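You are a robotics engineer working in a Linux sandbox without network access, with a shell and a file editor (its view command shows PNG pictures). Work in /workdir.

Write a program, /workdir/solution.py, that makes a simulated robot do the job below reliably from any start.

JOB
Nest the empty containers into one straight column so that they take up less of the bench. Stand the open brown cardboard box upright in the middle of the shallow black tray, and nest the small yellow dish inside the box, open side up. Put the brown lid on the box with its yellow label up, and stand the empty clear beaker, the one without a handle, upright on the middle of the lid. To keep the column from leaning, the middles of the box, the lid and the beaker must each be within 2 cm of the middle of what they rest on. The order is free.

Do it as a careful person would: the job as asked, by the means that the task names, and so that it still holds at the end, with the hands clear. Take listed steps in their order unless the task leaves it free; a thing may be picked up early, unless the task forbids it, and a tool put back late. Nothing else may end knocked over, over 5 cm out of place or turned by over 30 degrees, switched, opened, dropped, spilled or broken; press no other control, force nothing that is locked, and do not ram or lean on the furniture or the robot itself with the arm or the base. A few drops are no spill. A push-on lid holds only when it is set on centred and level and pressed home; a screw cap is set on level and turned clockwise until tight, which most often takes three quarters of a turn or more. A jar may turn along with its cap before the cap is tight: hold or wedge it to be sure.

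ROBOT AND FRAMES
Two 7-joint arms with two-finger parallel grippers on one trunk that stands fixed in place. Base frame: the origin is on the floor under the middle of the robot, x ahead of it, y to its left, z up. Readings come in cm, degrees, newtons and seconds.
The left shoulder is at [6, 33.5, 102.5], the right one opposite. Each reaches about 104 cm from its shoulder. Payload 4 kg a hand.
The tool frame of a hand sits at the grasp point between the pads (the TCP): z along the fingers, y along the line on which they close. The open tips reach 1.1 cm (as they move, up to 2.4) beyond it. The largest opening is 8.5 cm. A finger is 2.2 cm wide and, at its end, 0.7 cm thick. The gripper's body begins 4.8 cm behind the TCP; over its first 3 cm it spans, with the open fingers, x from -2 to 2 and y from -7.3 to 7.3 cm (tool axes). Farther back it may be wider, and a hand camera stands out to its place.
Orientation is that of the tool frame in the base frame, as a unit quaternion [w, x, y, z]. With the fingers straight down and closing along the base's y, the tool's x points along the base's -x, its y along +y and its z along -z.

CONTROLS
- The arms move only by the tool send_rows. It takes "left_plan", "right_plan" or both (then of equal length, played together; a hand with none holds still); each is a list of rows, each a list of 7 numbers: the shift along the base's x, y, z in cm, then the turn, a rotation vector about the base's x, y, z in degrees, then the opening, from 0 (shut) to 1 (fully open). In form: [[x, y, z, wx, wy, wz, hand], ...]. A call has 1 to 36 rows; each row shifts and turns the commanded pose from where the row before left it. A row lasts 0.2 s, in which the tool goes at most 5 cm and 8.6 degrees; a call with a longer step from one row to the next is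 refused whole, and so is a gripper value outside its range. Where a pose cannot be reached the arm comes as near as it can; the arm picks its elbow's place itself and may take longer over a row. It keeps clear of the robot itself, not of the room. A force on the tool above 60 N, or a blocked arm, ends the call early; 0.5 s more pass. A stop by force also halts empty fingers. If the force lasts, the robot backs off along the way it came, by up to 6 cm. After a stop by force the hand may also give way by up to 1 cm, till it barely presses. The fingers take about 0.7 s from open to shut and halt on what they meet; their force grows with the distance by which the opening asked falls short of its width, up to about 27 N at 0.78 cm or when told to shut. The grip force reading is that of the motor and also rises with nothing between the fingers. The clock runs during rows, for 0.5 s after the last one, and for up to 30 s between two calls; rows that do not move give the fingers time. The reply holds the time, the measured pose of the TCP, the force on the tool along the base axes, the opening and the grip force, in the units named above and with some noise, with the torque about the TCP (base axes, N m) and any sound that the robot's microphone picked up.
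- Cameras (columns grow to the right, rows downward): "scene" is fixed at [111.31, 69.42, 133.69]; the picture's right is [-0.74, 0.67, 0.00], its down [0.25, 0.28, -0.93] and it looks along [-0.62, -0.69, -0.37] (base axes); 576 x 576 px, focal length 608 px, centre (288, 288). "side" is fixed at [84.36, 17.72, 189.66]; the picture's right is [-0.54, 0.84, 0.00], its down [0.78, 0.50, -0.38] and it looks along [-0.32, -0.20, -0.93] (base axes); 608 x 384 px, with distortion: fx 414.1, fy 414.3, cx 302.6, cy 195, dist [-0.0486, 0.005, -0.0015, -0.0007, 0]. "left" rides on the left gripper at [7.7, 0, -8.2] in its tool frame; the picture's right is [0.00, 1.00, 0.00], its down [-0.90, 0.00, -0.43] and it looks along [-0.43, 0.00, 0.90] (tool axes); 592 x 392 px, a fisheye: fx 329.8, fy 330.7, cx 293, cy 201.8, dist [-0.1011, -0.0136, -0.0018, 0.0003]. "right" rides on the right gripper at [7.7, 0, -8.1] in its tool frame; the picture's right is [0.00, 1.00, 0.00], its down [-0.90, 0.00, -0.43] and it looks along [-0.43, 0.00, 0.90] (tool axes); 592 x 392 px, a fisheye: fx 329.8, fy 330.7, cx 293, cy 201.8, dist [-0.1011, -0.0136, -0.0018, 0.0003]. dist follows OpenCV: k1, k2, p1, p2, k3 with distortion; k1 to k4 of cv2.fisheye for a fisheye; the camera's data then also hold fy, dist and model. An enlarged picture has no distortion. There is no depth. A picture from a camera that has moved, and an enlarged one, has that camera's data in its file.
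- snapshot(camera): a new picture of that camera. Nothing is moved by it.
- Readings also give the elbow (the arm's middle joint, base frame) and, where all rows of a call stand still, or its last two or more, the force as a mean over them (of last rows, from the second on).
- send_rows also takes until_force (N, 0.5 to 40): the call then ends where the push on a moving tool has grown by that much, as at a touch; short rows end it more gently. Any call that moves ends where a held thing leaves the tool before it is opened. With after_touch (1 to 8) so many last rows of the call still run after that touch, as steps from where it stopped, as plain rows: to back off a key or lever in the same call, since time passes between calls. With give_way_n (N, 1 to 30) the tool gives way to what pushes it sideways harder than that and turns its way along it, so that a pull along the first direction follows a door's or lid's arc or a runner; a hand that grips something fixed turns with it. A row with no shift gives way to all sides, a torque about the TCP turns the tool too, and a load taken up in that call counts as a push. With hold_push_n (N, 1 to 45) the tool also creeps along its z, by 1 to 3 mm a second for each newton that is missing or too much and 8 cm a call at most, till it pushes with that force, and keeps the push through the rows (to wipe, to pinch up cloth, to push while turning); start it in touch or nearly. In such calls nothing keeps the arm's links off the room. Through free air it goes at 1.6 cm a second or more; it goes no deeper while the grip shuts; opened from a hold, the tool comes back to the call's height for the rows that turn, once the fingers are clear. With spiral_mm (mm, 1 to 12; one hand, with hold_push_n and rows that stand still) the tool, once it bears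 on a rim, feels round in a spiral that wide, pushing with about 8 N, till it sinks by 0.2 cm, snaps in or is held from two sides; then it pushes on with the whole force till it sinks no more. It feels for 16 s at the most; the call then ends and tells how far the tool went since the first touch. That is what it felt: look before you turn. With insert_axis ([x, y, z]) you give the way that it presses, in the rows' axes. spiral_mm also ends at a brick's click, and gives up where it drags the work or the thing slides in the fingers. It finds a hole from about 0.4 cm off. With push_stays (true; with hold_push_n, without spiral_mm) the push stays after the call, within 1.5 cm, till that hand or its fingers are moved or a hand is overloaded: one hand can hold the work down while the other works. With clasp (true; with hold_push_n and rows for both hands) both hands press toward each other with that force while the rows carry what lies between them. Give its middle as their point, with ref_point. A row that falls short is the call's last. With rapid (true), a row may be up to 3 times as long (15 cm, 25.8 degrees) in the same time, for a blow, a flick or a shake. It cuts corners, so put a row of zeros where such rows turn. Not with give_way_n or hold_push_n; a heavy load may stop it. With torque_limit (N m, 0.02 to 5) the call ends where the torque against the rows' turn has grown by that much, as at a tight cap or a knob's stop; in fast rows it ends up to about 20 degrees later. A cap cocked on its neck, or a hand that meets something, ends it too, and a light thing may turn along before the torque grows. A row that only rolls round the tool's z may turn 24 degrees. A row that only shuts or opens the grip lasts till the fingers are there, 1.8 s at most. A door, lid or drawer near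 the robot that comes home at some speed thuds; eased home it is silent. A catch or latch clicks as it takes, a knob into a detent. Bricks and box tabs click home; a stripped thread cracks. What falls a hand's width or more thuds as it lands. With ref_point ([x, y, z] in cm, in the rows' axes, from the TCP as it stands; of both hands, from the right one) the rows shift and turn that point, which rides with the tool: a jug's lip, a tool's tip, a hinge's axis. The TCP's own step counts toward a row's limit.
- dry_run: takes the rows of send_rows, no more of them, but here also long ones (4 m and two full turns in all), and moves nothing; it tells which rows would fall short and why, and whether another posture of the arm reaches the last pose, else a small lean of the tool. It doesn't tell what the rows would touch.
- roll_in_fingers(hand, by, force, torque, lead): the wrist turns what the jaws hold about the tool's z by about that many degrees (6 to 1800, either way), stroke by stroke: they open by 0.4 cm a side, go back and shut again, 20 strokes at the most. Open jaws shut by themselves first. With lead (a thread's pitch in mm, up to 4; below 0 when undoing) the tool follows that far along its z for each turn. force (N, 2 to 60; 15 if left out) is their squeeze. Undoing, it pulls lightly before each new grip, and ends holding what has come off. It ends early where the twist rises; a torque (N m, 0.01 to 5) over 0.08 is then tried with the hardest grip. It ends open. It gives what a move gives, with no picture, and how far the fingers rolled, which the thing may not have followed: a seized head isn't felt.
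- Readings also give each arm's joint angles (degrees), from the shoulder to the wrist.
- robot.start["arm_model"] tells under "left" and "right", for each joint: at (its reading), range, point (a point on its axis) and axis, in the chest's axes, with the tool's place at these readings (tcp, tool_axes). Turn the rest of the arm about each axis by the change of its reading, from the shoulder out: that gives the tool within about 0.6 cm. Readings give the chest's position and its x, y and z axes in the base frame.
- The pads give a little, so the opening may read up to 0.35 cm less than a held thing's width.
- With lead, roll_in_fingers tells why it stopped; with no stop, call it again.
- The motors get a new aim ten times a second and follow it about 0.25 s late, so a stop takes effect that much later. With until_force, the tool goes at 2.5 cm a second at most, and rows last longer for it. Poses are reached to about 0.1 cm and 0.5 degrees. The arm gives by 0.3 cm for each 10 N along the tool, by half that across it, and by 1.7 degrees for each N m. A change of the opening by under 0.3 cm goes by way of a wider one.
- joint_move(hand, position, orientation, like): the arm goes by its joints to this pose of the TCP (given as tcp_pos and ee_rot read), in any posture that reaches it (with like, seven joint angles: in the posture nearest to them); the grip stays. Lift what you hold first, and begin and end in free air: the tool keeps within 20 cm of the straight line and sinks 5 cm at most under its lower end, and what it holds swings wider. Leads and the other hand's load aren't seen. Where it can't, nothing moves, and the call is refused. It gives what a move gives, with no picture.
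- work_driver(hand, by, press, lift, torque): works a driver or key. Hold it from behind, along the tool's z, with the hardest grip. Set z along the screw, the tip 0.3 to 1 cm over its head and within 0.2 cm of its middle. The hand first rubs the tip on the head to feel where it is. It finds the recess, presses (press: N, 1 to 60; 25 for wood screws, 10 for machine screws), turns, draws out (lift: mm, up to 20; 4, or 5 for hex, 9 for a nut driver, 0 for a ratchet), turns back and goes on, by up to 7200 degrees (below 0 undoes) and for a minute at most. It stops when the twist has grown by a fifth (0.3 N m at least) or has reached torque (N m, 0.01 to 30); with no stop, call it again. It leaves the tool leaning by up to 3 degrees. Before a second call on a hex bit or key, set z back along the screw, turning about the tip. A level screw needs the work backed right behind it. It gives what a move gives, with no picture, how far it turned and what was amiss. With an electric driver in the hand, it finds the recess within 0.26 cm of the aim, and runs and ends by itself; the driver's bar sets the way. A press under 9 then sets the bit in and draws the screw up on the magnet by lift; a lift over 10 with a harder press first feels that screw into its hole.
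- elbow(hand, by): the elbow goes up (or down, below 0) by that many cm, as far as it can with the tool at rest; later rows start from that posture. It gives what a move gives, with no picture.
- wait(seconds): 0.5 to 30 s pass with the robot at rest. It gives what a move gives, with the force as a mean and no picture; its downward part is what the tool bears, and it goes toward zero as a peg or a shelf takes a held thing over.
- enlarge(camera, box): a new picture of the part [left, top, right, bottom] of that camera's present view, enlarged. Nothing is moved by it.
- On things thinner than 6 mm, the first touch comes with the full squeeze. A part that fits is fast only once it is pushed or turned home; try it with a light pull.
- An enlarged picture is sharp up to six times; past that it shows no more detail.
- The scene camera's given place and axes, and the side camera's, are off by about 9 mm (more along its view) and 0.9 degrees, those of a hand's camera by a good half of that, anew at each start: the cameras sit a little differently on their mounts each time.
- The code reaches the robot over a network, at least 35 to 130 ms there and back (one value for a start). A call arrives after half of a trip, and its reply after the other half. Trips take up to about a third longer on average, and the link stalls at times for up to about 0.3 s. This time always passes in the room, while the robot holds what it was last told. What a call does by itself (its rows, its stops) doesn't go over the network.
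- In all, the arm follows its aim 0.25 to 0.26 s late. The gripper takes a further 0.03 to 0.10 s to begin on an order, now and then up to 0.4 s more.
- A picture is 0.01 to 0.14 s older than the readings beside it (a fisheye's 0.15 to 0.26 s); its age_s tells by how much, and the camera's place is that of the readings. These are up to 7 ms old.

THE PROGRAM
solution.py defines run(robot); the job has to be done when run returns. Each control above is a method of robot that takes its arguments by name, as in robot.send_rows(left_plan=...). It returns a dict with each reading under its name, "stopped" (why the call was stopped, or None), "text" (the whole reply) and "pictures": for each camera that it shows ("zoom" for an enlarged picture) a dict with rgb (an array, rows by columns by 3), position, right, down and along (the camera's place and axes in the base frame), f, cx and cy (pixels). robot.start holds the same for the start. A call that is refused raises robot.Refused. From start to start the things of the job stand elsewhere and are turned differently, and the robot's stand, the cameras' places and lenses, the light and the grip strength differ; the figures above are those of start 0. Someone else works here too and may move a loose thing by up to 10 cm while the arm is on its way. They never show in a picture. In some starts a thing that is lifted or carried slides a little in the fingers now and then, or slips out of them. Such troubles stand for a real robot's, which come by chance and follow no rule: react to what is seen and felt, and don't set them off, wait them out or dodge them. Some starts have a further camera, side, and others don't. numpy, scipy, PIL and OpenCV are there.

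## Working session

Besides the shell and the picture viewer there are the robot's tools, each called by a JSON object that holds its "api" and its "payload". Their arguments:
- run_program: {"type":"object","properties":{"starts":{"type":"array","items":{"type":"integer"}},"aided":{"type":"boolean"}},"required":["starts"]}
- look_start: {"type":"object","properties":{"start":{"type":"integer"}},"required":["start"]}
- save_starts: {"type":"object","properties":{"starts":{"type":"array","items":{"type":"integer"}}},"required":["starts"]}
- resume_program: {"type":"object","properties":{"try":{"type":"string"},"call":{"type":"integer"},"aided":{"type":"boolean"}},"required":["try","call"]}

Start 0 reads:
clock: 0.0
left_tcp_pos: [42.6, 17.3, 108.48]
left_ee_rot: [0.001, 0.0, 1.0, -0.001]
left_force: [0.0, -0.3, 0.1]
left_moment: [0.01, -0.01, -0.03]
left_width: 8.53
left_gripper_force: 0.0
left_joint angles: [-0.4, 14.1, -30.5, 85.2, 7.1, 82.5, 149.7]
left_elbow: [15.9, 33.73, 143.46]
right_tcp_pos: [40.29, -22.12, 115.59]
right_ee_rot: [0.0, 0.0, 1.0, 0.0]
right_force: [-0.2, -0.6, 0.6]
right_moment: [0.01, -0.01, 0.0]
right_width: 8.53
right_gripper_force: 0.0
right_joint angles: [-32.9, 15.2, -67.5, 78.1, 14.1, 95.7, 147.5]
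right_elbow: [14.59, -39.56, 143.09]
chest position: [0.01, -0.01, 102.48]
chest axes: [[1.0, -0.0002, 0.0], [0.0002, 1.0, 0.0], [0.0, 0.0, 1.0]]
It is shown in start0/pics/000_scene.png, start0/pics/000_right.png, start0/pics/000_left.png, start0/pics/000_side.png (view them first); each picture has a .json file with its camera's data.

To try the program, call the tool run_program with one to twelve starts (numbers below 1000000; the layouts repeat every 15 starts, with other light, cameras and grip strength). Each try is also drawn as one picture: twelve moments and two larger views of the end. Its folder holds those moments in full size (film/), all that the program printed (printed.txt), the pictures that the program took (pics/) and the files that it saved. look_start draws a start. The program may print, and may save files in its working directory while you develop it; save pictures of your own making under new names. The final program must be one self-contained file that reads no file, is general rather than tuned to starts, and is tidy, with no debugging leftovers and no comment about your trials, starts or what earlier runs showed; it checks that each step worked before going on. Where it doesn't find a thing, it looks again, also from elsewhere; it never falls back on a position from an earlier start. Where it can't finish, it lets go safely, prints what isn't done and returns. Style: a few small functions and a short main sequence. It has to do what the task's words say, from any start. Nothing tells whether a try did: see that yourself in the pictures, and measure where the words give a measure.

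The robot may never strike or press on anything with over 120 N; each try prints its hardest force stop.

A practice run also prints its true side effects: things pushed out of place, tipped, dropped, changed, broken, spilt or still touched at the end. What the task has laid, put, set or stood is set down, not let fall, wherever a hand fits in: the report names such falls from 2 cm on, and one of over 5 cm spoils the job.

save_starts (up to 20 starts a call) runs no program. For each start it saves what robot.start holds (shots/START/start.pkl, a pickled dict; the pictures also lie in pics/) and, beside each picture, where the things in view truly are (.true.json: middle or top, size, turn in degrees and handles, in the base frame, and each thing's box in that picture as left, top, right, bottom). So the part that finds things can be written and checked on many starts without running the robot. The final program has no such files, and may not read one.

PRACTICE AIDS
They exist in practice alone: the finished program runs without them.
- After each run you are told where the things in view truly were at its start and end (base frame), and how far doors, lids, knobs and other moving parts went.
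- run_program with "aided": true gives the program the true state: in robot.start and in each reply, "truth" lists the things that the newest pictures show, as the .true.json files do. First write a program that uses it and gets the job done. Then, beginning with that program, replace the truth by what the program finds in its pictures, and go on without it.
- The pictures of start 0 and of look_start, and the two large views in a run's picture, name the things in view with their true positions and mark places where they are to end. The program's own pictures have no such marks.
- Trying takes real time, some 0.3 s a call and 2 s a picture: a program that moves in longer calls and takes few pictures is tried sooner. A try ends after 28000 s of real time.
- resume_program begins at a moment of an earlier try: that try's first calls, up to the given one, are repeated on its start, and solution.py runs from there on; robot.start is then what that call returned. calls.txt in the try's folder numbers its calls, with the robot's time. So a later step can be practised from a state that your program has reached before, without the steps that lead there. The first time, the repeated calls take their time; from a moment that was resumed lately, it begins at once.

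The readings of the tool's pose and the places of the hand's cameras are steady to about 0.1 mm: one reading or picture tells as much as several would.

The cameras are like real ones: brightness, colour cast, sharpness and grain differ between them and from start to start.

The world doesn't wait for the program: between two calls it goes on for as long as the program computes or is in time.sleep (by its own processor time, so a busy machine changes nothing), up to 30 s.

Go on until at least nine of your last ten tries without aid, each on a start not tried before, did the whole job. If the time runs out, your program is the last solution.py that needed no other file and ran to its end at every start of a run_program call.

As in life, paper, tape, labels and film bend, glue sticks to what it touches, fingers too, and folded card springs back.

```bash
cd /workdir; ls -laR . | head -50; cat start0/pics/*.json; nproc; free -g; python3 -c "import cv2, scipy, numpy, PIL; print(cv2.__version__, scipy.__version__, numpy.__version__, PIL.__version__)"; pip list 2>/dev/null
```

```text
.:
total 16
drwxr-xr-x  4 agent agent 4096 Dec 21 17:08 .
drwxr-xr-x 22 root  root  4096 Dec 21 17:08 ..
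drwxr-xr-x  2 agent agent 4096 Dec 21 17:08 pics
drwxr-xr-x  3 agent agent 4096 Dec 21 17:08 start0

./pics:
total 8
drwxr-xr-x 2 agent agent 4096 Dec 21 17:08 .
drwxr-xr-x 4 agent agent 4096 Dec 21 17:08 ..

./start0:
total 12
drwxr-xr-x 3 agent agent 4096 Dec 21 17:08 .
drwxr-xr-x 4 agent agent 4096 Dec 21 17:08 ..
drwxr-xr-x 2 agent agent 4096 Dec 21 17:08 pics

./start0/pics:
total 1384
drwxr-xr-x 2 agent agent   4096 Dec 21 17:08 .
drwxr-xr-x 3 agent agent   4096 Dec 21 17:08 ..
-rw-r--r-- 1 agent agent    272 Jan  1  1970 000_left.json
-rw-r--r-- 1 agent agent 280504 Jan  1  1970 000_left.png
-rw-r--r-- 1 agent agent    273 Jan  1  1970 000_right.json
-rw-r--r-- 1 agent agent 303286 Jan  1  1970 000_right.png
-rw-r--r-- 1 agent agent    196 Jan  1  1970 000_scene.json
-rw-r--r-- 1 agent agent 452589 Jan  1  1970 000_scene.png
-rw-r--r-- 1 agent agent    275 Jan  1  1970 000_side.json
-rw-r--r-- 1 agent agent 345642 Jan  1  1970 000_side.png
{"position": [34.84, 17.35, 116.57], "right": [0.0017, 1.0, -0.002], "down": [0.9024, -0.0006, 0.4309], "along": [0.4309, -0.0024, -0.9024], "f": 329.8, "cx": 293.0, "cy": 201.8, "fy": 330.7, "dist": [-0.1011, -0.0136, -0.0018, 0.0003], "model": "fisheye", "age_s": 0.238}{"position": [32.58, -22.15, 123.76], "right": [0.0015, 1.0, 0.0001], "down": [0.9027, -0.0015, 0.4303], "along": [0.4303, -0.0005, -0.9027], "f": 329.8, "cx": 293.0, "cy": 201.8, "fy": 330.7, "dist": [-0.1011, -0.0136, -0.0018, 0.0003], "model": "fisheye", "age_s": 0.197}{"position": [111.31, 69.42, 133.69], "right": [-0.7389, 0.6738, 0.0], "down": [0.2518, 0.2761, -0.9276], "along": [-0.625, -0.6854, -0.3736], "f": 607.8, "cx": 288.0, "cy": 288.0, "age_s": 0.047}{"position": [84.36, 17.72, 189.66], "right": [-0.5382, 0.8428, 0.0], "down": [0.7807, 0.4985, -0.3768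], "along": [-0.3176, -0.2028, -0.9263], "f": 414.1, "cx": 302.6, "cy": 195.0, "fy": 414.3, "dist": [-0.0486, 0.005, -0.0015, -0.0007, 0], "model": "radial", "age_s": 0.036}2
               total        used        free      shared  buff/cache   available
Mem:               3           0           3           0           0           3
Swap:              0           0           0
4.12.0 1.16.1 2.3.5 12.3.0
```

View /workdir/start0/pics/000_scene.png

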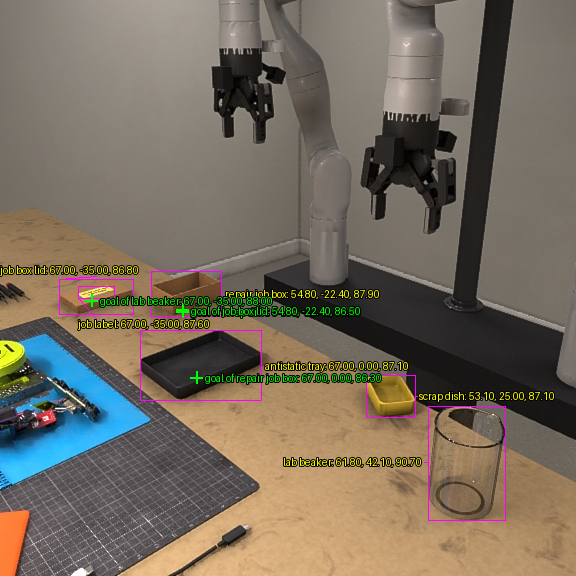

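View /workdir/start0/pics/000_side.png

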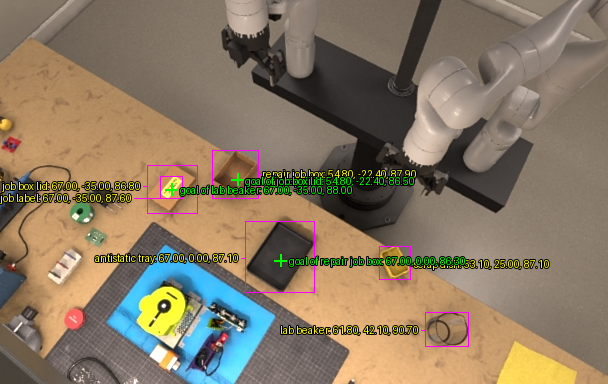

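View /workdir/start0/pics/000_left.png

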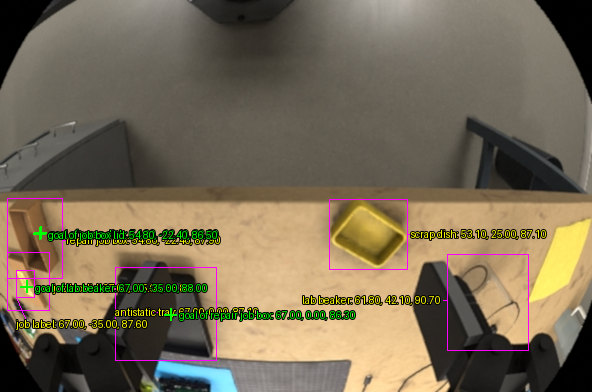

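View /workdir/start0/pics/000_right.png

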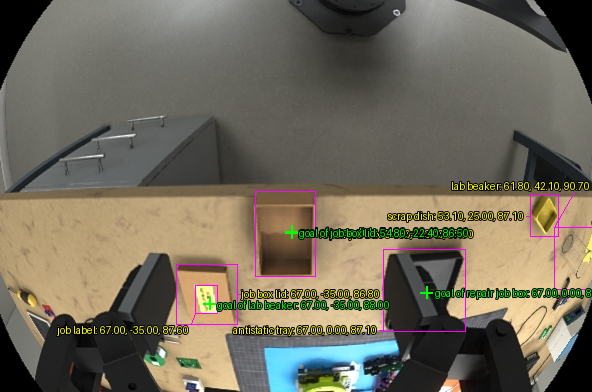

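{"api": "save_starts", "payload": {"starts": [0,1,2,3,4,5,6,7,8,9,10,11,12,13,14,15,16,17,18,19]}}

```text
shots/0: start.pkl, pics/000_scene.true.json, pics/000_right.true.json, pics/000_left.true.json, pics/000_side.true.json
shots/1: start.pkl, pics/000_scene.true.json, pics/000_right.true.json, pics/000_left.true.json, pics/000_side.true.json
shots/2: start.pkl, pics/000_scene.true.json, pics/000_right.true.json, pics/000_left.true.json, pics/000_side.true.json
shots/3: start.pkl, pics/000_scene.true.json, pics/000_right.true.json, pics/000_left.true.json, pics/000_side.true.json
shots/4: start.pkl, pics/000_scene.true.json, pics/000_right.true.json, pics/000_left.true.json, pics/000_side.true.json
shots/5: start.pkl, pics/000_scene.true.json, pics/000_right.true.json, pics/000_left.true.json, pics/000_side.true.json
shots/6: start.pkl, pics/000_scene.true.json, pics/000_right.true.json, pics/000_left.true.json, pics/000_side.true.json
shots/7: start.pkl, pics/000_scene.true.json, pics/000_right.true.json, pics/000_left.true.json, pics/000_side.true.json
shots/8: start.pkl, pics/000_scene.true.json, pics/000_right.true.json, pics/000_left.true.json, pics/000_side.true.json
shots/9: start.pkl, pics/000_scene.true.json, pics/000_right.true.json, pics/000_left.true.json, pics/000_side.true.json
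shots/10: start.pkl, pics/000_scene.true.json, pics/000_right.true.json, pics/000_left.true.json, pics/000_side.true.json
shots/11: start.pkl, pics/000_scene.true.json, pics/000_right.true.json, pics/000_left.true.json, pics/000_side.true.json
shots/12: start.pkl, pics/000_scene.true.json, pics/000_right.true.json, pics/000_left.true.json, pics/000_side.true.json
shots/13: start.pkl, pics/000_scene.true.json, pics/000_right.true.json, pics/000_left.true.json, pics/000_side.true.json
shots/14: start.pkl, pics/000_scene.true.json, pics/000_right.true.json, pics/000_left.true.json, pics/000_side.true.json
shots/15: start.pkl, pics/000_scene.true.json, pics/000_right.true.json, pics/000_left.true.json, pics/000_side.true.json
shots/16: start.pkl, pics/000_scene.true.json, pics/000_right.true.json, pics/000_left.true.json, pics/000_side.true.json
shots/17: start.pkl, pics/000_scene.true.json, pics/000_right.true.json, pics/000_left.true.json, pics/000_side.true.json
shots/18: start.pkl, pics/000_scene.true.json, pics/000_right.true.json, pics/000_left.true.json, pics/000_side.true.json
shots/19: start.pkl, pics/000_scene.true.json, pics/000_right.true.json, pics/000_left.true.json, pics/000_side.true.json
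```

```bash
cd /workdir; ls shots/0 shots/0/pics; cat shots/0/pics/000_scene.true.json; echo; python3 -c "
import pickle
d=pickle.load(open('shots/0/start.pkl','rb'))
for k,v in d.items():
    if k=='pictures':
        for c,p in v.items(): print(c,{a:(b if a!='rgb' else b.shape) for a,b in p.items()})
    else: print(k,repr(v))
"
```

```text
shots/0:
pics
start.pkl

shots/0/pics:
000_left.json
000_left.png
000_left.true.json
000_right.json
000_right.png
000_right.true.json
000_scene.json
000_scene.png
000_scene.true.json
000_side.json
000_side.png
000_side.true.json
{"time_s": 0.0, "things": [{"name": "repair job box", "centre": [54.8, -22.4, 87.9], "size": [10.6, 7.2, 3.8], "yaw": 0.0, "tilt": 0, "foot_top_z": [86.0, 89.8], "box": [151, 271, 221, 316]}, {"name": "antistatic tray", "top": [67.0, 0.0, 86.3], "size": [14.2, 10.2], "yaw": 0.0}, {"name": "scrap dish", "centre": [53.1, 25.0, 87.1], "size": [7.0, 5.0, 2.2], "yaw": 57.0, "tilt": 0, "foot_top_z": [86.0, 88.2], "box": [366, 375, 415, 417]}, {"name": "repair job box", "top": [54.8, -22.4, 86.2], "size": [10.0, 6.6], "yaw": 0.0}, {"name": "job box lid", "centre": [67.0, -35.0, 86.8], "size": [11.1, 7.7, 1.6], "yaw": 0.0, "tilt": 0, "foot_top_z": [86.0, 87.6], "box": [59, 279, 133, 314]}, {"name": "lab beaker", "centre": [61.8, 42.1, 90.7], "size": [7.5, 7.1, 9.5], "yaw": -17.0, "tilt": 0, "foot_top_z": [86.0, 95.5], "box": [428, 406, 505, 520]}, {"name": "antistatic tray", "centre": [67.0, 0.0, 87.1], "size": [15.0, 11.0, 2.2], "yaw": 0.0, "tilt": 0, "foot_top_z": [86.0, 88.2], "box": [140, 330, 261, 400]}, {"name": "job label", "centre": [67.0, -35.0, 87.6], "size": [6.0, 2.8, 0.1], "yaw": 0.0, "tilt": 0, "foot_top_z": [87.6, 87.7], "box": [78, 286, 114, 298]}]}
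stopped None
text 'clock: 0.0\nleft_tcp_pos: [42.6, 17.3, 108.48]\nleft_ee_rot: [0.001, 0.0, 1.0, -0.001]\nleft_force: [0.0, -0.3, 0.1]\nleft_moment: [0.01, -0.01, -0.03]\nleft_width: 8.53\nleft_gripper_force: 0.0\nleft_joint angles: [-0.4, 14.1, -30.5, 85.2, 7.1, 82.5, 149.7]\nleft_elbow: [15.9, 33.73, 143.46]\nright_tcp_pos: [40.29, -22.12, 115.59]\nright_ee_rot: [0.0, 0.0, 1.0, 0.0]\nright_force: [-0.2, -0.6, 0.6]\nright_moment: [0.01, -0.01, 0.0]\nright_width: 8.53\nright_gripper_force: 0.0\nright_joint angles: [-32.9, 15.2, -67.5, 78.1, 14.1, 95.7, 147.5]\nright_elbow: [14.59, -39.56, 143.09]\nchest position: [0.01, -0.01, 102.48]\nchest axes: [[1.0, -0.0002, 0.0], [0.0002, 1.0, 0.0], [0.0, 0.0, 1.0]]'
clock 0.0
left_tcp_pos [42.6, 17.3, 108.48]
left_ee_rot [0.001, 0.0, 1.0, -0.001]
left_force [0.0, -0.3, 0.1]
left_moment [0.01, -0.01, -0.03]
left_width 8.53
left_gripper_force 0.0
left_joint angles [-0.4, 14.1, -30.5, 85.2, 7.1, 82.5, 149.7]
left_elbow [15.9, 33.73, 143.46]
right_tcp_pos [40.29, -22.12, 115.59]
right_ee_rot [0.0, 0.0, 1.0, 0.0]
right_force [-0.2, -0.6, 0.6]
right_moment [0.01, -0.01, 0.0]
right_width 8.53
right_gripper_force 0.0
right_joint angles [-32.9, 15.2, -67.5, 78.1, 14.1, 95.7, 147.5]
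right_elbow [14.59, -39.56, 143.09]
chest position [0.01, -0.01, 102.48]
chest axes [[1.0, -0.0002, 0.0], [0.0002, 1.0, 0.0], [0.0, 0.0, 1.0]]
scene {'position': array([111.31,  69.42, 133.69]), 'right': array([-0.7389,  0.6738,  0.    ]), 'down': array([ 0.2518,  0.2761, -0.9276]), 'along': array([-0.625 , -0.6854, -0.3736]), 'f': 607.8, 'cx': 288.0, 'cy': 288.0, 'age_s': 0.047, 'rgb': (576, 576, 3)}
right {'position': array([ 32.58, -22.15, 123.76]), 'right': array([1.5e-03, 1.0e+00, 1.0e-04]), 'down': array([ 0.9027, -0.0015,  0.4303]), 'along': array([ 4.303e-01, -5.000e-04, -9.027e-01]), 'f': 329.8, 'cx': 293.0, 'cy': 201.8, 'fy': 330.7, 'dist': array([-0.1011, -0.0136, -0.0018,  0.0003]), 'model': 'fisheye', 'age_s': 0.197, 'rgb': (392, 592, 3)}
left {'position': array([ 34.84,  17.35, 116.57]), 'right': array([ 0.0017,  1.    , -0.002 ]), 'down': array([ 9.024e-01, -6.000e-04,  4.309e-01]), 'along': array([ 0.4309, -0.0024, -0.9024]), 'f': 329.8, 'cx': 293.0, 'cy': 201.8, 'fy': 330.7, 'dist': array([-0.1011, -0.0136, -0.0018,  0.0003]), 'model': 'fisheye', 'age_s': 0.238, 'rgb': (392, 592, 3)}
side {'position': array([ 84.36,  17.72, 189.66]), 'right': array([-0.5382,  0.8428,  0.    ]), 'down': array([ 0.7807,  0.4985, -0.3768]), 'along': array([-0.3176, -0.2028, -0.9263]), 'f': 414.1, 'cx': 302.6, 'cy': 195.0, 'fy': 414.3, 'dist': array([-0.0486,  0.005 , -0.0015, -0.0007,  0.    ]), 'model': 'radial', 'age_s': 0.036, 'rgb': (384, 608, 3)}
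arm_model {'left': {'at': [-0.41, 14.15, -30.55, 85.16, 7.15, 82.53, 149.74], 'range': [[-175.0, 175.0], [-126.0, 126.0], [-175.0, 175.0], [2.0, 145.0], [-175.0, 175.0], [-117.0, 117.0], [-175.0, 175.0]], 'point': [[6.0, 33.0, -12.84], [6.0, 33.54, 0.0], [11.13, 34.21, 20.4], [15.97, 33.7, 40.88], [33.5, 22.72, 38.29], [42.57, 17.4, 36.94], [42.58, 17.36, 20.19]], 'axis': [[0.0, 0.0, -1.0], [-0.0072, 1.0, 0.0], [0.2444, 0.0018, 0.9697], [0.4867, 0.8647, -0.1242], [0.8563, -0.5003, -0.1279], [0.5044, 0.8635, -0.0008], [0.0014, -0.0018, -1.0]], 'slides': [False, False, False, False, False, False, False], 'tcp': [42.6, 17.33, 5.99], 'tool_axes': [[-1.0, 0.0006, -0.0014], [0.0006, 1.0, -0.0018], [0.0014, -0.0018, -1.0]]}, 'right': {'at': [-32.9, 15.2, -67.55, 78.14, 14.1, 95.74, 147.51], 'range': [[-175.0, 175.0], [-126.0, 126.0], [-175.0, 175.0], [2.0, 145.0], [-175.0, 175.0], [-117.0, 117.0], [-175.0, 175.0]], 'point': [[6.0, -33.0, -12.84], [5.71, -33.45, 0.0], [9.99, -36.98, 20.3], [14.28, -39.47, 40.76], [31.43, -27.82, 43.0], [40.31, -22.14, 44.07], [40.3, -22.12, 27.32]], 'axis': [[0.0, 0.0, 1.0], [0.5431, 0.8397, 0.0], [-0.2202, 0.1424, -0.965], [-0.5415, 0.8051, 0.2423], [-0.8393, -0.5343, -0.1003], [-0.537, 0.8436, 0.0], [-0.0002, -0.0001, 1.0]], 'slides': [False, False, False, False, False, False, False], 'tcp': [40.31, -22.12, 13.12], 'tool_axes': [[-1.0, 0.0002, -0.0002], [0.0002, 1.0, 0.0001], [0.0002, 0.0001, -1.0]]}}
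```

```bash
cd /workdir; cat > summ.py <<'E'
import pickle,json,glob,sys,os
for s in sorted(int(x) for x in os.listdir('shots')):
    d=pickle.load(open(f'shots/{s}/start.pkl','rb'))
    th={}
    for f in glob.glob(f'shots/{s}/pics/*.true.json'):
        for t in json.load(open(f))['things']:
            if 'centre' in t: th[t['name']]=t
    print(s,list(d['pictures']),d['left_tcp_pos'],d['right_tcp_pos'],d['chest position'],d['pictures']['scene']['position'], d['left_ee_rot'],d['right_ee_rot'])
    for n in sorted(th):
        t=th[n]; print('    ',n,t['centre'],t['size'],t['yaw'],t['tilt'],t['foot_top_z'])
E
python3 summ.py
```

```text
0 ['scene', 'right', 'left', 'side'] [42.6, 17.3, 108.48] [40.29, -22.12, 115.59] [0.01, -0.01, 102.48] [111.31  69.42 133.69] [0.001, 0.0, 1.0, -0.001] [0.0, 0.0, 1.0, 0.0]
     antistatic tray [67.0, 0.0, 87.1] [15.0, 11.0, 2.2] 0.0 0 [86.0, 88.2]
     job box lid [67.0, -35.0, 86.8] [11.1, 7.7, 1.6] 0.0 0 [86.0, 87.6]
     job label [67.0, -35.0, 87.6] [6.0, 2.8, 0.1] 0.0 0 [87.6, 87.7]
     lab beaker [61.8, 42.1, 90.7] [7.5, 7.1, 9.5] -17.0 0 [86.0, 95.5]
     repair job box [54.8, -22.4, 87.9] [10.6, 7.2, 3.8] 0.0 0 [86.0, 89.8]
     scrap dish [53.1, 25.0, 87.1] [7.0, 5.0, 2.2] 57.0 0 [86.0, 88.2]
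1 ['scene', 'right', 'left', 'side'] [42.25, 18.14, 108.17] [42.47, -17.57, 109.69] [0.0, 0.01, 102.49] [112.94  62.59 136.32] [0.0, 0.0, 1.0, 0.0] [0.0, 0.0, 1.0, 0.0]
     antistatic tray [62.0, 0.0, 87.1] [15.0, 11.0, 2.2] 0.0 0 [86.0, 88.2]
     job box lid [62.0, -35.0, 86.8] [11.1, 7.7, 1.6] 0.0 0 [86.0, 87.6]
     job label [62.0, -35.0, 87.6] [6.0, 2.8, 0.1] 0.0 0 [87.6, 87.7]
     lab beaker [62.8, 42.2, 90.7] [7.5, 7.1, 9.5] 24.0 0 [86.0, 95.5]
     repair job box [53.5, -12.6, 87.9] [10.6, 7.2, 3.8] 0.0 0 [86.0, 89.8]
     scrap dish [60.9, 32.5, 87.1] [7.0, 5.0, 2.2] 3.0 0 [86.0, 88.2]
     supply lead plug [78.8, 30.0, 86.3] [1.2, 0.7, 3.8] -90.0 90 [86.0, 86.7]
2 ['scene', 'right', 'left', 'side'] [43.52, 14.88, 113.65] [41.09, -20.64, 109.92] [-0.01, 0.01, 102.47] [ 96.75  83.32 125.87] [0.0, 0.0, 1.0, 0.0] [0.0, 0.0, 1.0, 0.0]
     antistatic tray [72.0, 0.0, 87.1] [15.0, 11.0, 2.2] 0.0 0 [86.0, 88.2]
     job box lid [72.0, -35.0, 86.8] [11.1, 7.7, 1.6] 0.0 0 [86.0, 87.6]
     job label [72.0, -35.0, 87.6] [6.0, 2.8, 0.1] 0.0 0 [87.6, 87.7]
     lab beaker [61.7, 40.0, 90.7] [7.5, 7.1, 9.5] 16.0 0 [86.0, 95.5]
     repair job box [74.6, -20.3, 87.9] [10.6, 7.2, 3.8] 0.0 0 [86.0, 89.8]
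     scrap dish [58.3, 27.7, 87.1] [7.0, 5.0, 2.2] -89.0 0 [86.0, 88.2]
3 ['scene', 'right', 'left', 'side'] [36.88, 7.51, 116.44] [38.55, -25.14, 115.59] [-0.02, 0.01, 102.49] [127.08  50.94 136.14] [0.0, 0.0, 1.0, 0.0] [0.001, 0.001, 1.0, 0.0]
     antistatic tray [67.0, -5.0, 87.1] [15.0, 11.0, 2.2] 0.0 0 [86.0, 88.2]
     job box lid [67.0, -40.0, 86.8] [11.1, 7.7, 1.6] 0.0 0 [86.0, 87.6]
     job label [67.0, -40.0, 87.6] [6.0, 2.8, 0.1] 0.0 0 [87.6, 87.7]
     lab beaker [64.9, 40.6, 90.7] [7.5, 7.1, 9.5] -11.0 0 [86.0, 95.5]
     repair job box [67.4, -19.8, 87.9] [10.6, 7.2, 3.8] 0.0 0 [86.0, 89.8]
     scrap dish [64.6, 16.6, 87.1] [7.0, 5.0, 2.2] -4.0 0 [86.0, 88.2]
4 ['scene', 'right', 'left', 'side'] [43.42, 15.12, 111.06] [41.54, -19.69, 111.59] [0.01, 0.0, 102.46] [ 90.24  71.78 137.57] [0.0, 0.0, 1.0, 0.0] [0.0, 0.0, 1.0, 0.0]
     antistatic tray [67.0, -5.0, 87.1] [15.0, 11.0, 2.2] 0.0 0 [86.0, 88.2]
     job box lid [67.0, -40.0, 86.8] [11.1, 7.7, 1.6] 0.0 0 [86.0, 87.6]
     job label [67.0, -40.0, 87.6] [6.0, 2.8, 0.1] 0.0 0 [87.6, 87.7]
     lab beaker [58.6, 32.6, 90.7] [7.5, 7.1, 9.5] -89.0 0 [86.0, 95.5]
     repair job box [70.9, -17.8, 87.9] [10.6, 7.2, 3.8] 0.0 0 [86.0, 89.8]
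     scrap dish [70.6, 24.6, 87.1] [7.0, 5.0, 2.2] 92.0 0 [86.0, 88.2]
5 ['scene', 'right', 'left', 'side'] [44.17, 12.77, 113.55] [42.32, -17.98, 110.66] [0.0, -0.01, 102.5] [117.83  60.69 121.95] [0.0, 0.0, 1.0, 0.0] [0.0, 0.0, 1.0, 0.0]
     antistatic tray [67.0, 0.0, 87.1] [15.0, 11.0, 2.2] 0.0 0 [86.0, 88.2]
     job box lid [67.0, -35.0, 86.8] [11.1, 7.7, 1.6] 0.0 0 [86.0, 87.6]
     job label [67.0, -35.0, 87.6] [6.0, 2.8, 0.1] 0.0 0 [87.6, 87.7]
     lab beaker [72.5, 22.9, 90.7] [7.5, 7.1, 9.5] 102.0 0 [86.0, 95.5]
     repair job box [67.1, -15.3, 87.9] [10.6, 7.2, 3.8] 0.0 0 [86.0, 89.8]
     scrap dish [69.0, 33.1, 87.1] [7.0, 5.0, 2.2] 121.0 0 [86.0, 88.2]
6 ['scene', 'right', 'left', 'side'] [36.87, 7.4, 116.58] [38.2, -25.64, 113.98] [-0.01, -0.0, 102.48] [ 59.96  89.4  127.97] [0.0, 0.0, 1.0, 0.0] [0.001, 0.001, 1.0, 0.0]
     job box lid [72.0, -40.0, 86.8] [11.1, 7.7, 1.6] 0.0 0 [86.0, 87.6]
     lab beaker [79.7, 38.6, 90.7] [7.5, 7.1, 9.5] -114.0 0 [86.0, 95.5]
     repair job box [67.1, -19.2, 87.9] [10.6, 7.2, 3.8] 0.0 0 [86.0, 89.8]
     scrap dish [68.7, 22.6, 87.1] [7.0, 5.0, 2.2] -95.0 0 [86.0, 88.2]
7 ['scene', 'right', 'left', 'side'] [42.75, 16.96, 109.09] [33.9, -16.32, 118.56] [-0.0, 0.0, 102.49] [123.35  47.25 130.55] [0.0, 0.0, 1.0, 0.0] [0.0, 0.0, 1.0, 0.0]
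     antistatic tray [67.0, 5.0, 87.1] [15.0, 11.0, 2.2] 0.0 0 [86.0, 88.2]
     job box lid [67.0, -30.0, 86.8] [11.1, 7.7, 1.6] 0.0 0 [86.0, 87.6]
     lab beaker [53.9, 30.9, 90.7] [7.5, 7.1, 9.5] -43.0 0 [86.0, 95.5]
     repair job box [71.3, -18.3, 87.9] [10.6, 7.2, 3.8] 0.0 0 [86.0, 89.8]
     scrap dish [74.3, 34.3, 87.1] [7.0, 5.0, 2.2] -8.0 0 [86.0, 88.2]
8 ['scene', 'right', 'left', 'side'] [44.8, 10.37, 109.12] [39.51, -23.53, 115.11] [-0.0, 0.0, 102.47] [111.97  66.23 125.49] [0.0, 0.0, 1.0, 0.0] [0.001, 0.0, 1.0, 0.0]
     antistatic tray [62.0, -5.0, 87.1] [15.0, 11.0, 2.2] 0.0 0 [86.0, 88.2]
     job box lid [62.0, -40.0, 86.8] [11.1, 7.7, 1.6] 0.0 0 [86.0, 87.6]
     job label [62.0, -40.0, 87.6] [6.0, 2.8, 0.1] 0.0 0 [87.6, 87.7]
     lab beaker [69.9, 37.9, 90.7] [7.5, 7.1, 9.5] 14.0 0 [86.0, 95.5]
     repair job box [58.5, -18.4, 87.9] [10.6, 7.2, 3.8] 0.0 0 [86.0, 89.8]
     scrap dish [55.6, 13.1, 87.1] [7.0, 5.0, 2.2] 52.0 0 [86.0, 88.2]
     supply lead plug [78.8, 25.0, 86.3] [1.2, 0.7, 3.8] -90.0 90 [86.0, 86.7]
9 ['scene', 'right', 'left', 'side'] [36.67, 8.37, 114.7] [42.8, -33.55, 113.12] [-0.0, 0.02, 102.5] [ 38.45  64.33 129.77] [0.0, 0.0, 1.0, 0.0] [0.001, 0.0, 1.0, 0.0]
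     antistatic tray [67.0, -5.0, 87.1] [15.0, 11.0, 2.2] 0.0 0 [86.0, 88.2]
     job box lid [67.0, -40.0, 86.8] [11.1, 7.7, 1.6] 0.0 0 [86.0, 87.6]
     job label [67.0, -40.0, 87.6] [6.0, 2.8, 0.1] 0.0 0 [87.6, 87.7]
     lab beaker [71.7, 15.3, 90.7] [7.5, 7.1, 9.5] 41.0 0 [86.0, 95.5]
     repair job box [69.3, -30.8, 87.9] [10.6, 7.2, 3.8] 0.0 0 [86.0, 89.8]
     scrap dish [56.2, 14.3, 87.1] [7.0, 5.0, 2.2] 128.0 0 [86.0, 88.2]
10 ['scene', 'right', 'left', 'side'] [36.55, 8.88, 113.86] [46.87, -27.52, 108.92] [-0.0, -0.01, 102.47] [ 92.53  87.36 121.25] [0.001, 0.001, 1.0, 0.0] [0.001, 0.001, 1.0, 0.0]
     antistatic tray [62.0, 0.0, 87.1] [15.0, 11.0, 2.2] 0.0 0 [86.0, 88.2]
     card loader board [84.0, -16.3, 88.2] [8.3, 3.4, 0.6] -88.0 0 [87.9, 88.5]
     fine screwdriver [75.5, -48.4, 86.5] [10.8, 1.0, 1.0] 88.0 0 [86.0, 87.0]
     job box lid [62.0, -35.0, 86.8] [11.1, 7.7, 1.6] 0.0 0 [86.0, 87.6]
     job label [62.0, -35.0, 87.6] [6.0, 2.8, 0.1] 0.0 0 [87.6, 87.7]
     lab beaker [68.7, 44.9, 90.7] [7.5, 7.1, 9.5] 163.0 0 [86.0, 95.5]
     repair job box [61.2, -12.2, 87.9] [10.6, 7.2, 3.8] 0.0 0 [86.0, 89.8]
     scrap dish [65.8, 21.2, 87.1] [7.0, 5.0, 2.2] -75.0 0 [86.0, 88.2]
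11 ['scene', 'right', 'left', 'side'] [43.55, 14.73, 110.8] [40.33, -22.16, 111.05] [0.01, 0.01, 102.47] [130.69  47.59 139.94] [0.0, 0.0, 1.0, 0.0] [0.001, 0.0, 1.0, 0.0]
     antistatic tray [67.0, 0.0, 87.1] [15.0, 11.0, 2.2] 0.0 0 [86.0, 88.2]
     job box lid [67.0, -35.0, 86.8] [11.1, 7.7, 1.6] 0.0 0 [86.0, 87.6]
     job label [67.0, -35.0, 87.6] [6.0, 2.8, 0.1] 0.0 0 [87.6, 87.7]
     lab beaker [59.3, 43.4, 90.7] [7.5, 7.1, 9.5] -21.0 0 [86.0, 95.5]
     repair job box [71.0, -24.3, 87.9] [10.6, 7.2, 3.8] 0.0 0 [86.0, 89.8]
     scrap dish [56.1, 31.4, 87.1] [7.0, 5.0, 2.2] -172.0 0 [86.0, 88.2]
12 ['scene', 'right', 'left', 'side'] [43.46, 15.03, 108.78] [37.94, -25.97, 117.73] [0.01, -0.0, 102.49] [ 43.8   86.97 120.41] [0.0, 0.0, 1.0, 0.0] [0.0, 0.0, 1.0, 0.0]
     antistatic tray [62.0, 5.0, 87.1] [15.0, 11.0, 2.2] 0.0 0 [86.0, 88.2]
     job box lid [62.0, -30.0, 86.8] [11.1, 7.7, 1.6] 0.0 0 [86.0, 87.6]
     job label [62.0, -30.0, 87.6] [6.0, 2.8, 0.1] 0.0 0 [87.6, 87.7]
     lab beaker [57.4, 33.3, 90.7] [7.5, 7.1, 9.5] -73.0 0 [86.0, 95.5]
     repair job box [54.0, -17.9, 87.9] [10.6, 7.2, 3.8] 0.0 0 [86.0, 89.8]
     scrap dish [49.2, 14.6, 87.1] [7.0, 5.0, 2.2] -95.0 0 [86.0, 88.2]
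13 ['scene', 'right', 'left', 'side'] [44.96, 9.56, 110.63] [46.52, -28.17, 109.88] [-0.02, -0.01, 102.49] [ 85.53  72.73 123.84] [0.0, 0.0, 1.0, 0.0] [0.001, 0.0, 1.0, 0.0]
     antistatic tray [62.0, 0.0, 87.1] [15.0, 11.0, 2.2] 0.0 0 [86.0, 88.2]
     fine screwdriver [75.5, -48.4, 86.5] [10.8, 1.0, 1.0] 88.0 0 [86.0, 87.0]
     four-port controller board [82.6, -2.4, 88.2] [10.3, 6.5, 3.7] -90.0 0 [86.4, 90.1]
     job box lid [62.0, -35.0, 86.8] [11.1, 7.7, 1.6] 0.0 0 [86.0, 87.6]
     job label [62.0, -35.0, 87.6] [6.0, 2.8, 0.1] 0.0 0 [87.6, 87.7]
     lab beaker [54.4, 23.6, 90.7] [7.5, 7.1, 9.5] -99.0 0 [86.0, 95.5]
     repair job box [53.2, -16.2, 87.9] [10.6, 7.2, 3.8] 0.0 0 [86.0, 89.8]
     scrap dish [65.3, 28.4, 87.1] [7.0, 5.0, 2.2] -39.0 0 [86.0, 88.2]
14 ['scene', 'right', 'left', 'side'] [44.55, 11.34, 108.11] [36.7, -27.77, 115.51] [0.01, 0.01, 102.49] [115.42  66.15 121.83] [0.0, 0.0, 1.0, 0.0] [0.0, 0.001, 1.0, 0.0]
     antistatic tray [62.0, 0.0, 87.1] [15.0, 11.0, 2.2] 0.0 0 [86.0, 88.2]
     four-port controller board [82.6, -2.4, 88.2] [10.3, 6.5, 3.7] -90.0 0 [86.4, 90.1]
     job box lid [62.0, -35.0, 86.8] [11.1, 7.7, 1.6] 0.0 0 [86.0, 87.6]
     job label [62.0, -35.0, 87.6] [6.0, 2.8, 0.1] 0.0 0 [87.6, 87.7]
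     lab beaker [56.7, 43.1, 90.7] [7.5, 7.1, 9.5] 9.0 0 [86.0, 95.5]
     repair job box [49.6, -30.1, 87.9] [10.6, 7.2, 3.8] 0.0 0 [86.0, 89.8]
     scrap dish [67.5, 11.2, 87.1] [7.0, 5.0, 2.2] 142.0 0 [86.0, 88.2]
     supply lead plug [78.8, 30.0, 86.3] [1.2, 0.7, 3.8] -90.0 90 [86.0, 86.7]
15 ['scene', 'right', 'left', 'side'] [43.69, 14.36, 114.01] [39.61, -23.37, 110.47] [-0.0, 0.01, 102.49] [122.91  53.12 139.09] [0.0, 0.0, 1.0, 0.0] [0.001, 0.0, 1.0, 0.0]
     antistatic tray [67.0, 0.0, 87.1] [15.0, 11.0, 2.2] 0.0 0 [86.0, 88.2]
     job box lid [67.0, -35.0, 86.8] [11.1, 7.7, 1.6] 0.0 0 [86.0, 87.6]
     job label [67.0, -35.0, 87.6] [6.0, 2.8, 0.1] 0.0 0 [87.6, 87.7]
     lab beaker [61.8, 42.1, 90.7] [7.5, 7.1, 9.5] -17.0 0 [86.0, 95.5]
     repair job box [54.8, -22.4, 87.9] [10.6, 7.2, 3.8] 0.0 0 [86.0, 89.8]
     scrap dish [53.1, 25.0, 87.1] [7.0, 5.0, 2.2] 57.0 0 [86.0, 88.2]
16 ['scene', 'right', 'left', 'side'] [42.5, 17.56, 108.17] [41.97, -18.77, 112.06] [0.02, 0.0, 102.48] [115.11  60.43 135.83] [0.0, 0.0, 1.0, 0.0] [0.0, 0.0, 1.0, 0.0]
     antistatic tray [62.0, 0.0, 87.1] [15.0, 11.0, 2.2] 0.0 0 [86.0, 88.2]
     job box lid [62.0, -35.0, 86.8] [11.1, 7.7, 1.6] 0.0 0 [86.0, 87.6]
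     job label [62.0, -35.0, 87.6] [6.0, 2.8, 0.1] 0.0 0 [87.6, 87.7]
     lab beaker [62.8, 42.2, 90.7] [7.5, 7.1, 9.5] 24.0 0 [86.0, 95.5]
     repair job box [53.5, -12.6, 87.9] [10.6, 7.2, 3.8] 0.0 0 [86.0, 89.8]
     scrap dish [60.9, 32.5, 87.1] [7.0, 5.0, 2.2] 3.0 0 [86.0, 88.2]
     supply lead plug [78.8, 30.0, 86.3] [1.2, 0.7, 3.8] -90.0 90 [86.0, 86.7]
17 ['scene', 'right', 'left', 'side'] [43.34, 15.41, 110.88] [41.78, -19.19, 112.43] [0.0, 0.0, 102.48] [ 44.32  89.5  125.49] [0.0, 0.0, 1.0, 0.0] [0.001, 0.0, 1.0, 0.0]
     antistatic tray [72.0, 0.0, 87.1] [15.0, 11.0, 2.2] 0.0 0 [86.0, 88.2]
     job box lid [72.0, -35.0, 86.8] [11.1, 7.7, 1.6] 0.0 0 [86.0, 87.6]
     job label [72.0, -35.0, 87.6] [6.0, 2.8, 0.1] 0.0 0 [87.6, 87.7]
     lab beaker [61.7, 39.9, 90.7] [7.5, 7.1, 9.5] 16.0 0 [86.0, 95.5]
     repair job box [74.6, -20.3, 87.9] [10.6, 7.2, 3.8] 0.0 0 [86.0, 89.8]
     scrap dish [58.3, 27.7, 87.1] [7.0, 5.0, 2.2] -89.0 0 [86.0, 88.2]
18 ['scene', 'right', 'left', 'side'] [44.91, 9.83, 112.6] [40.13, -22.45, 116.96] [0.0, 0.0, 102.51] [129.28  51.47 132.4 ] [0.0, 0.0, 1.0, 0.0] [0.001, 0.0, 1.0, 0.001]
     antistatic tray [67.0, -5.0, 87.1] [15.0, 11.0, 2.2] 0.0 0 [86.0, 88.2]
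     job box lid [67.0, -40.0, 86.8] [11.1, 7.7, 1.6] 0.0 0 [86.0, 87.6]
     job label [67.0, -40.0, 87.6] [6.0, 2.8, 0.1] 0.0 0 [87.6, 87.7]
     lab beaker [64.9, 40.6, 90.7] [7.5, 7.1, 9.5] -11.0 0 [86.0, 95.5]
     repair job box [67.4, -19.8, 87.9] [10.6, 7.2, 3.8] 0.0 0 [86.0, 89.8]
     scrap dish [64.6, 16.6, 87.1] [7.0, 5.0, 2.2] -4.0 0 [86.0, 88.2]
19 ['scene', 'right', 'left', 'side'] [44.69, 10.86, 112.01] [38.24, -25.58, 115.22] [-0.02, -0.01, 102.48] [118.69  92.19 152.73] [0.0, 0.0, 1.0, 0.0] [0.001, 0.001, 1.0, 0.0]
     antistatic tray [67.0, -5.0, 87.1] [15.0, 11.0, 2.2] 0.0 0 [86.0, 88.2]
     job box lid [67.0, -40.0, 86.8] [11.1, 7.7, 1.6] 0.0 0 [86.0, 87.6]
     job label [67.0, -40.0, 87.6] [6.0, 2.8, 0.1] 0.0 0 [87.6, 87.7]
     lab beaker [58.6, 32.6, 90.7] [7.5, 7.1, 9.5] -89.0 0 [86.0, 95.5]
     repair job box [70.9, -17.8, 87.9] [10.6, 7.2, 3.8] 0.0 0 [86.0, 89.8]
     scrap dish [70.6, 24.6, 87.1] [7.0, 5.0, 2.2] 92.0 0 [86.0, 88.2]
```

```bash
cd /workdir; python3 -c "
from PIL import Image
import os
for cam,(w,h) in dict(scene=(576,576),side=(608,384),left=(592,392),right=(592,392)).items():
  for g in range(2):
    ids=list(range(g*9,g*9+9))
    M=Image.new('RGB',(w*3,h*3))
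    for i,s in enumerate(ids):
        f=f'shots/{s}/pics/000_{cam}.png'
        if os.path.exists(f): M.paste(Image.open(f).resize((w,h)),(i%3*w,i//3*h))
    M.save(f'pics/m_{cam}_{g}.jpg',quality=90)
"
```

```text
(no output)
```

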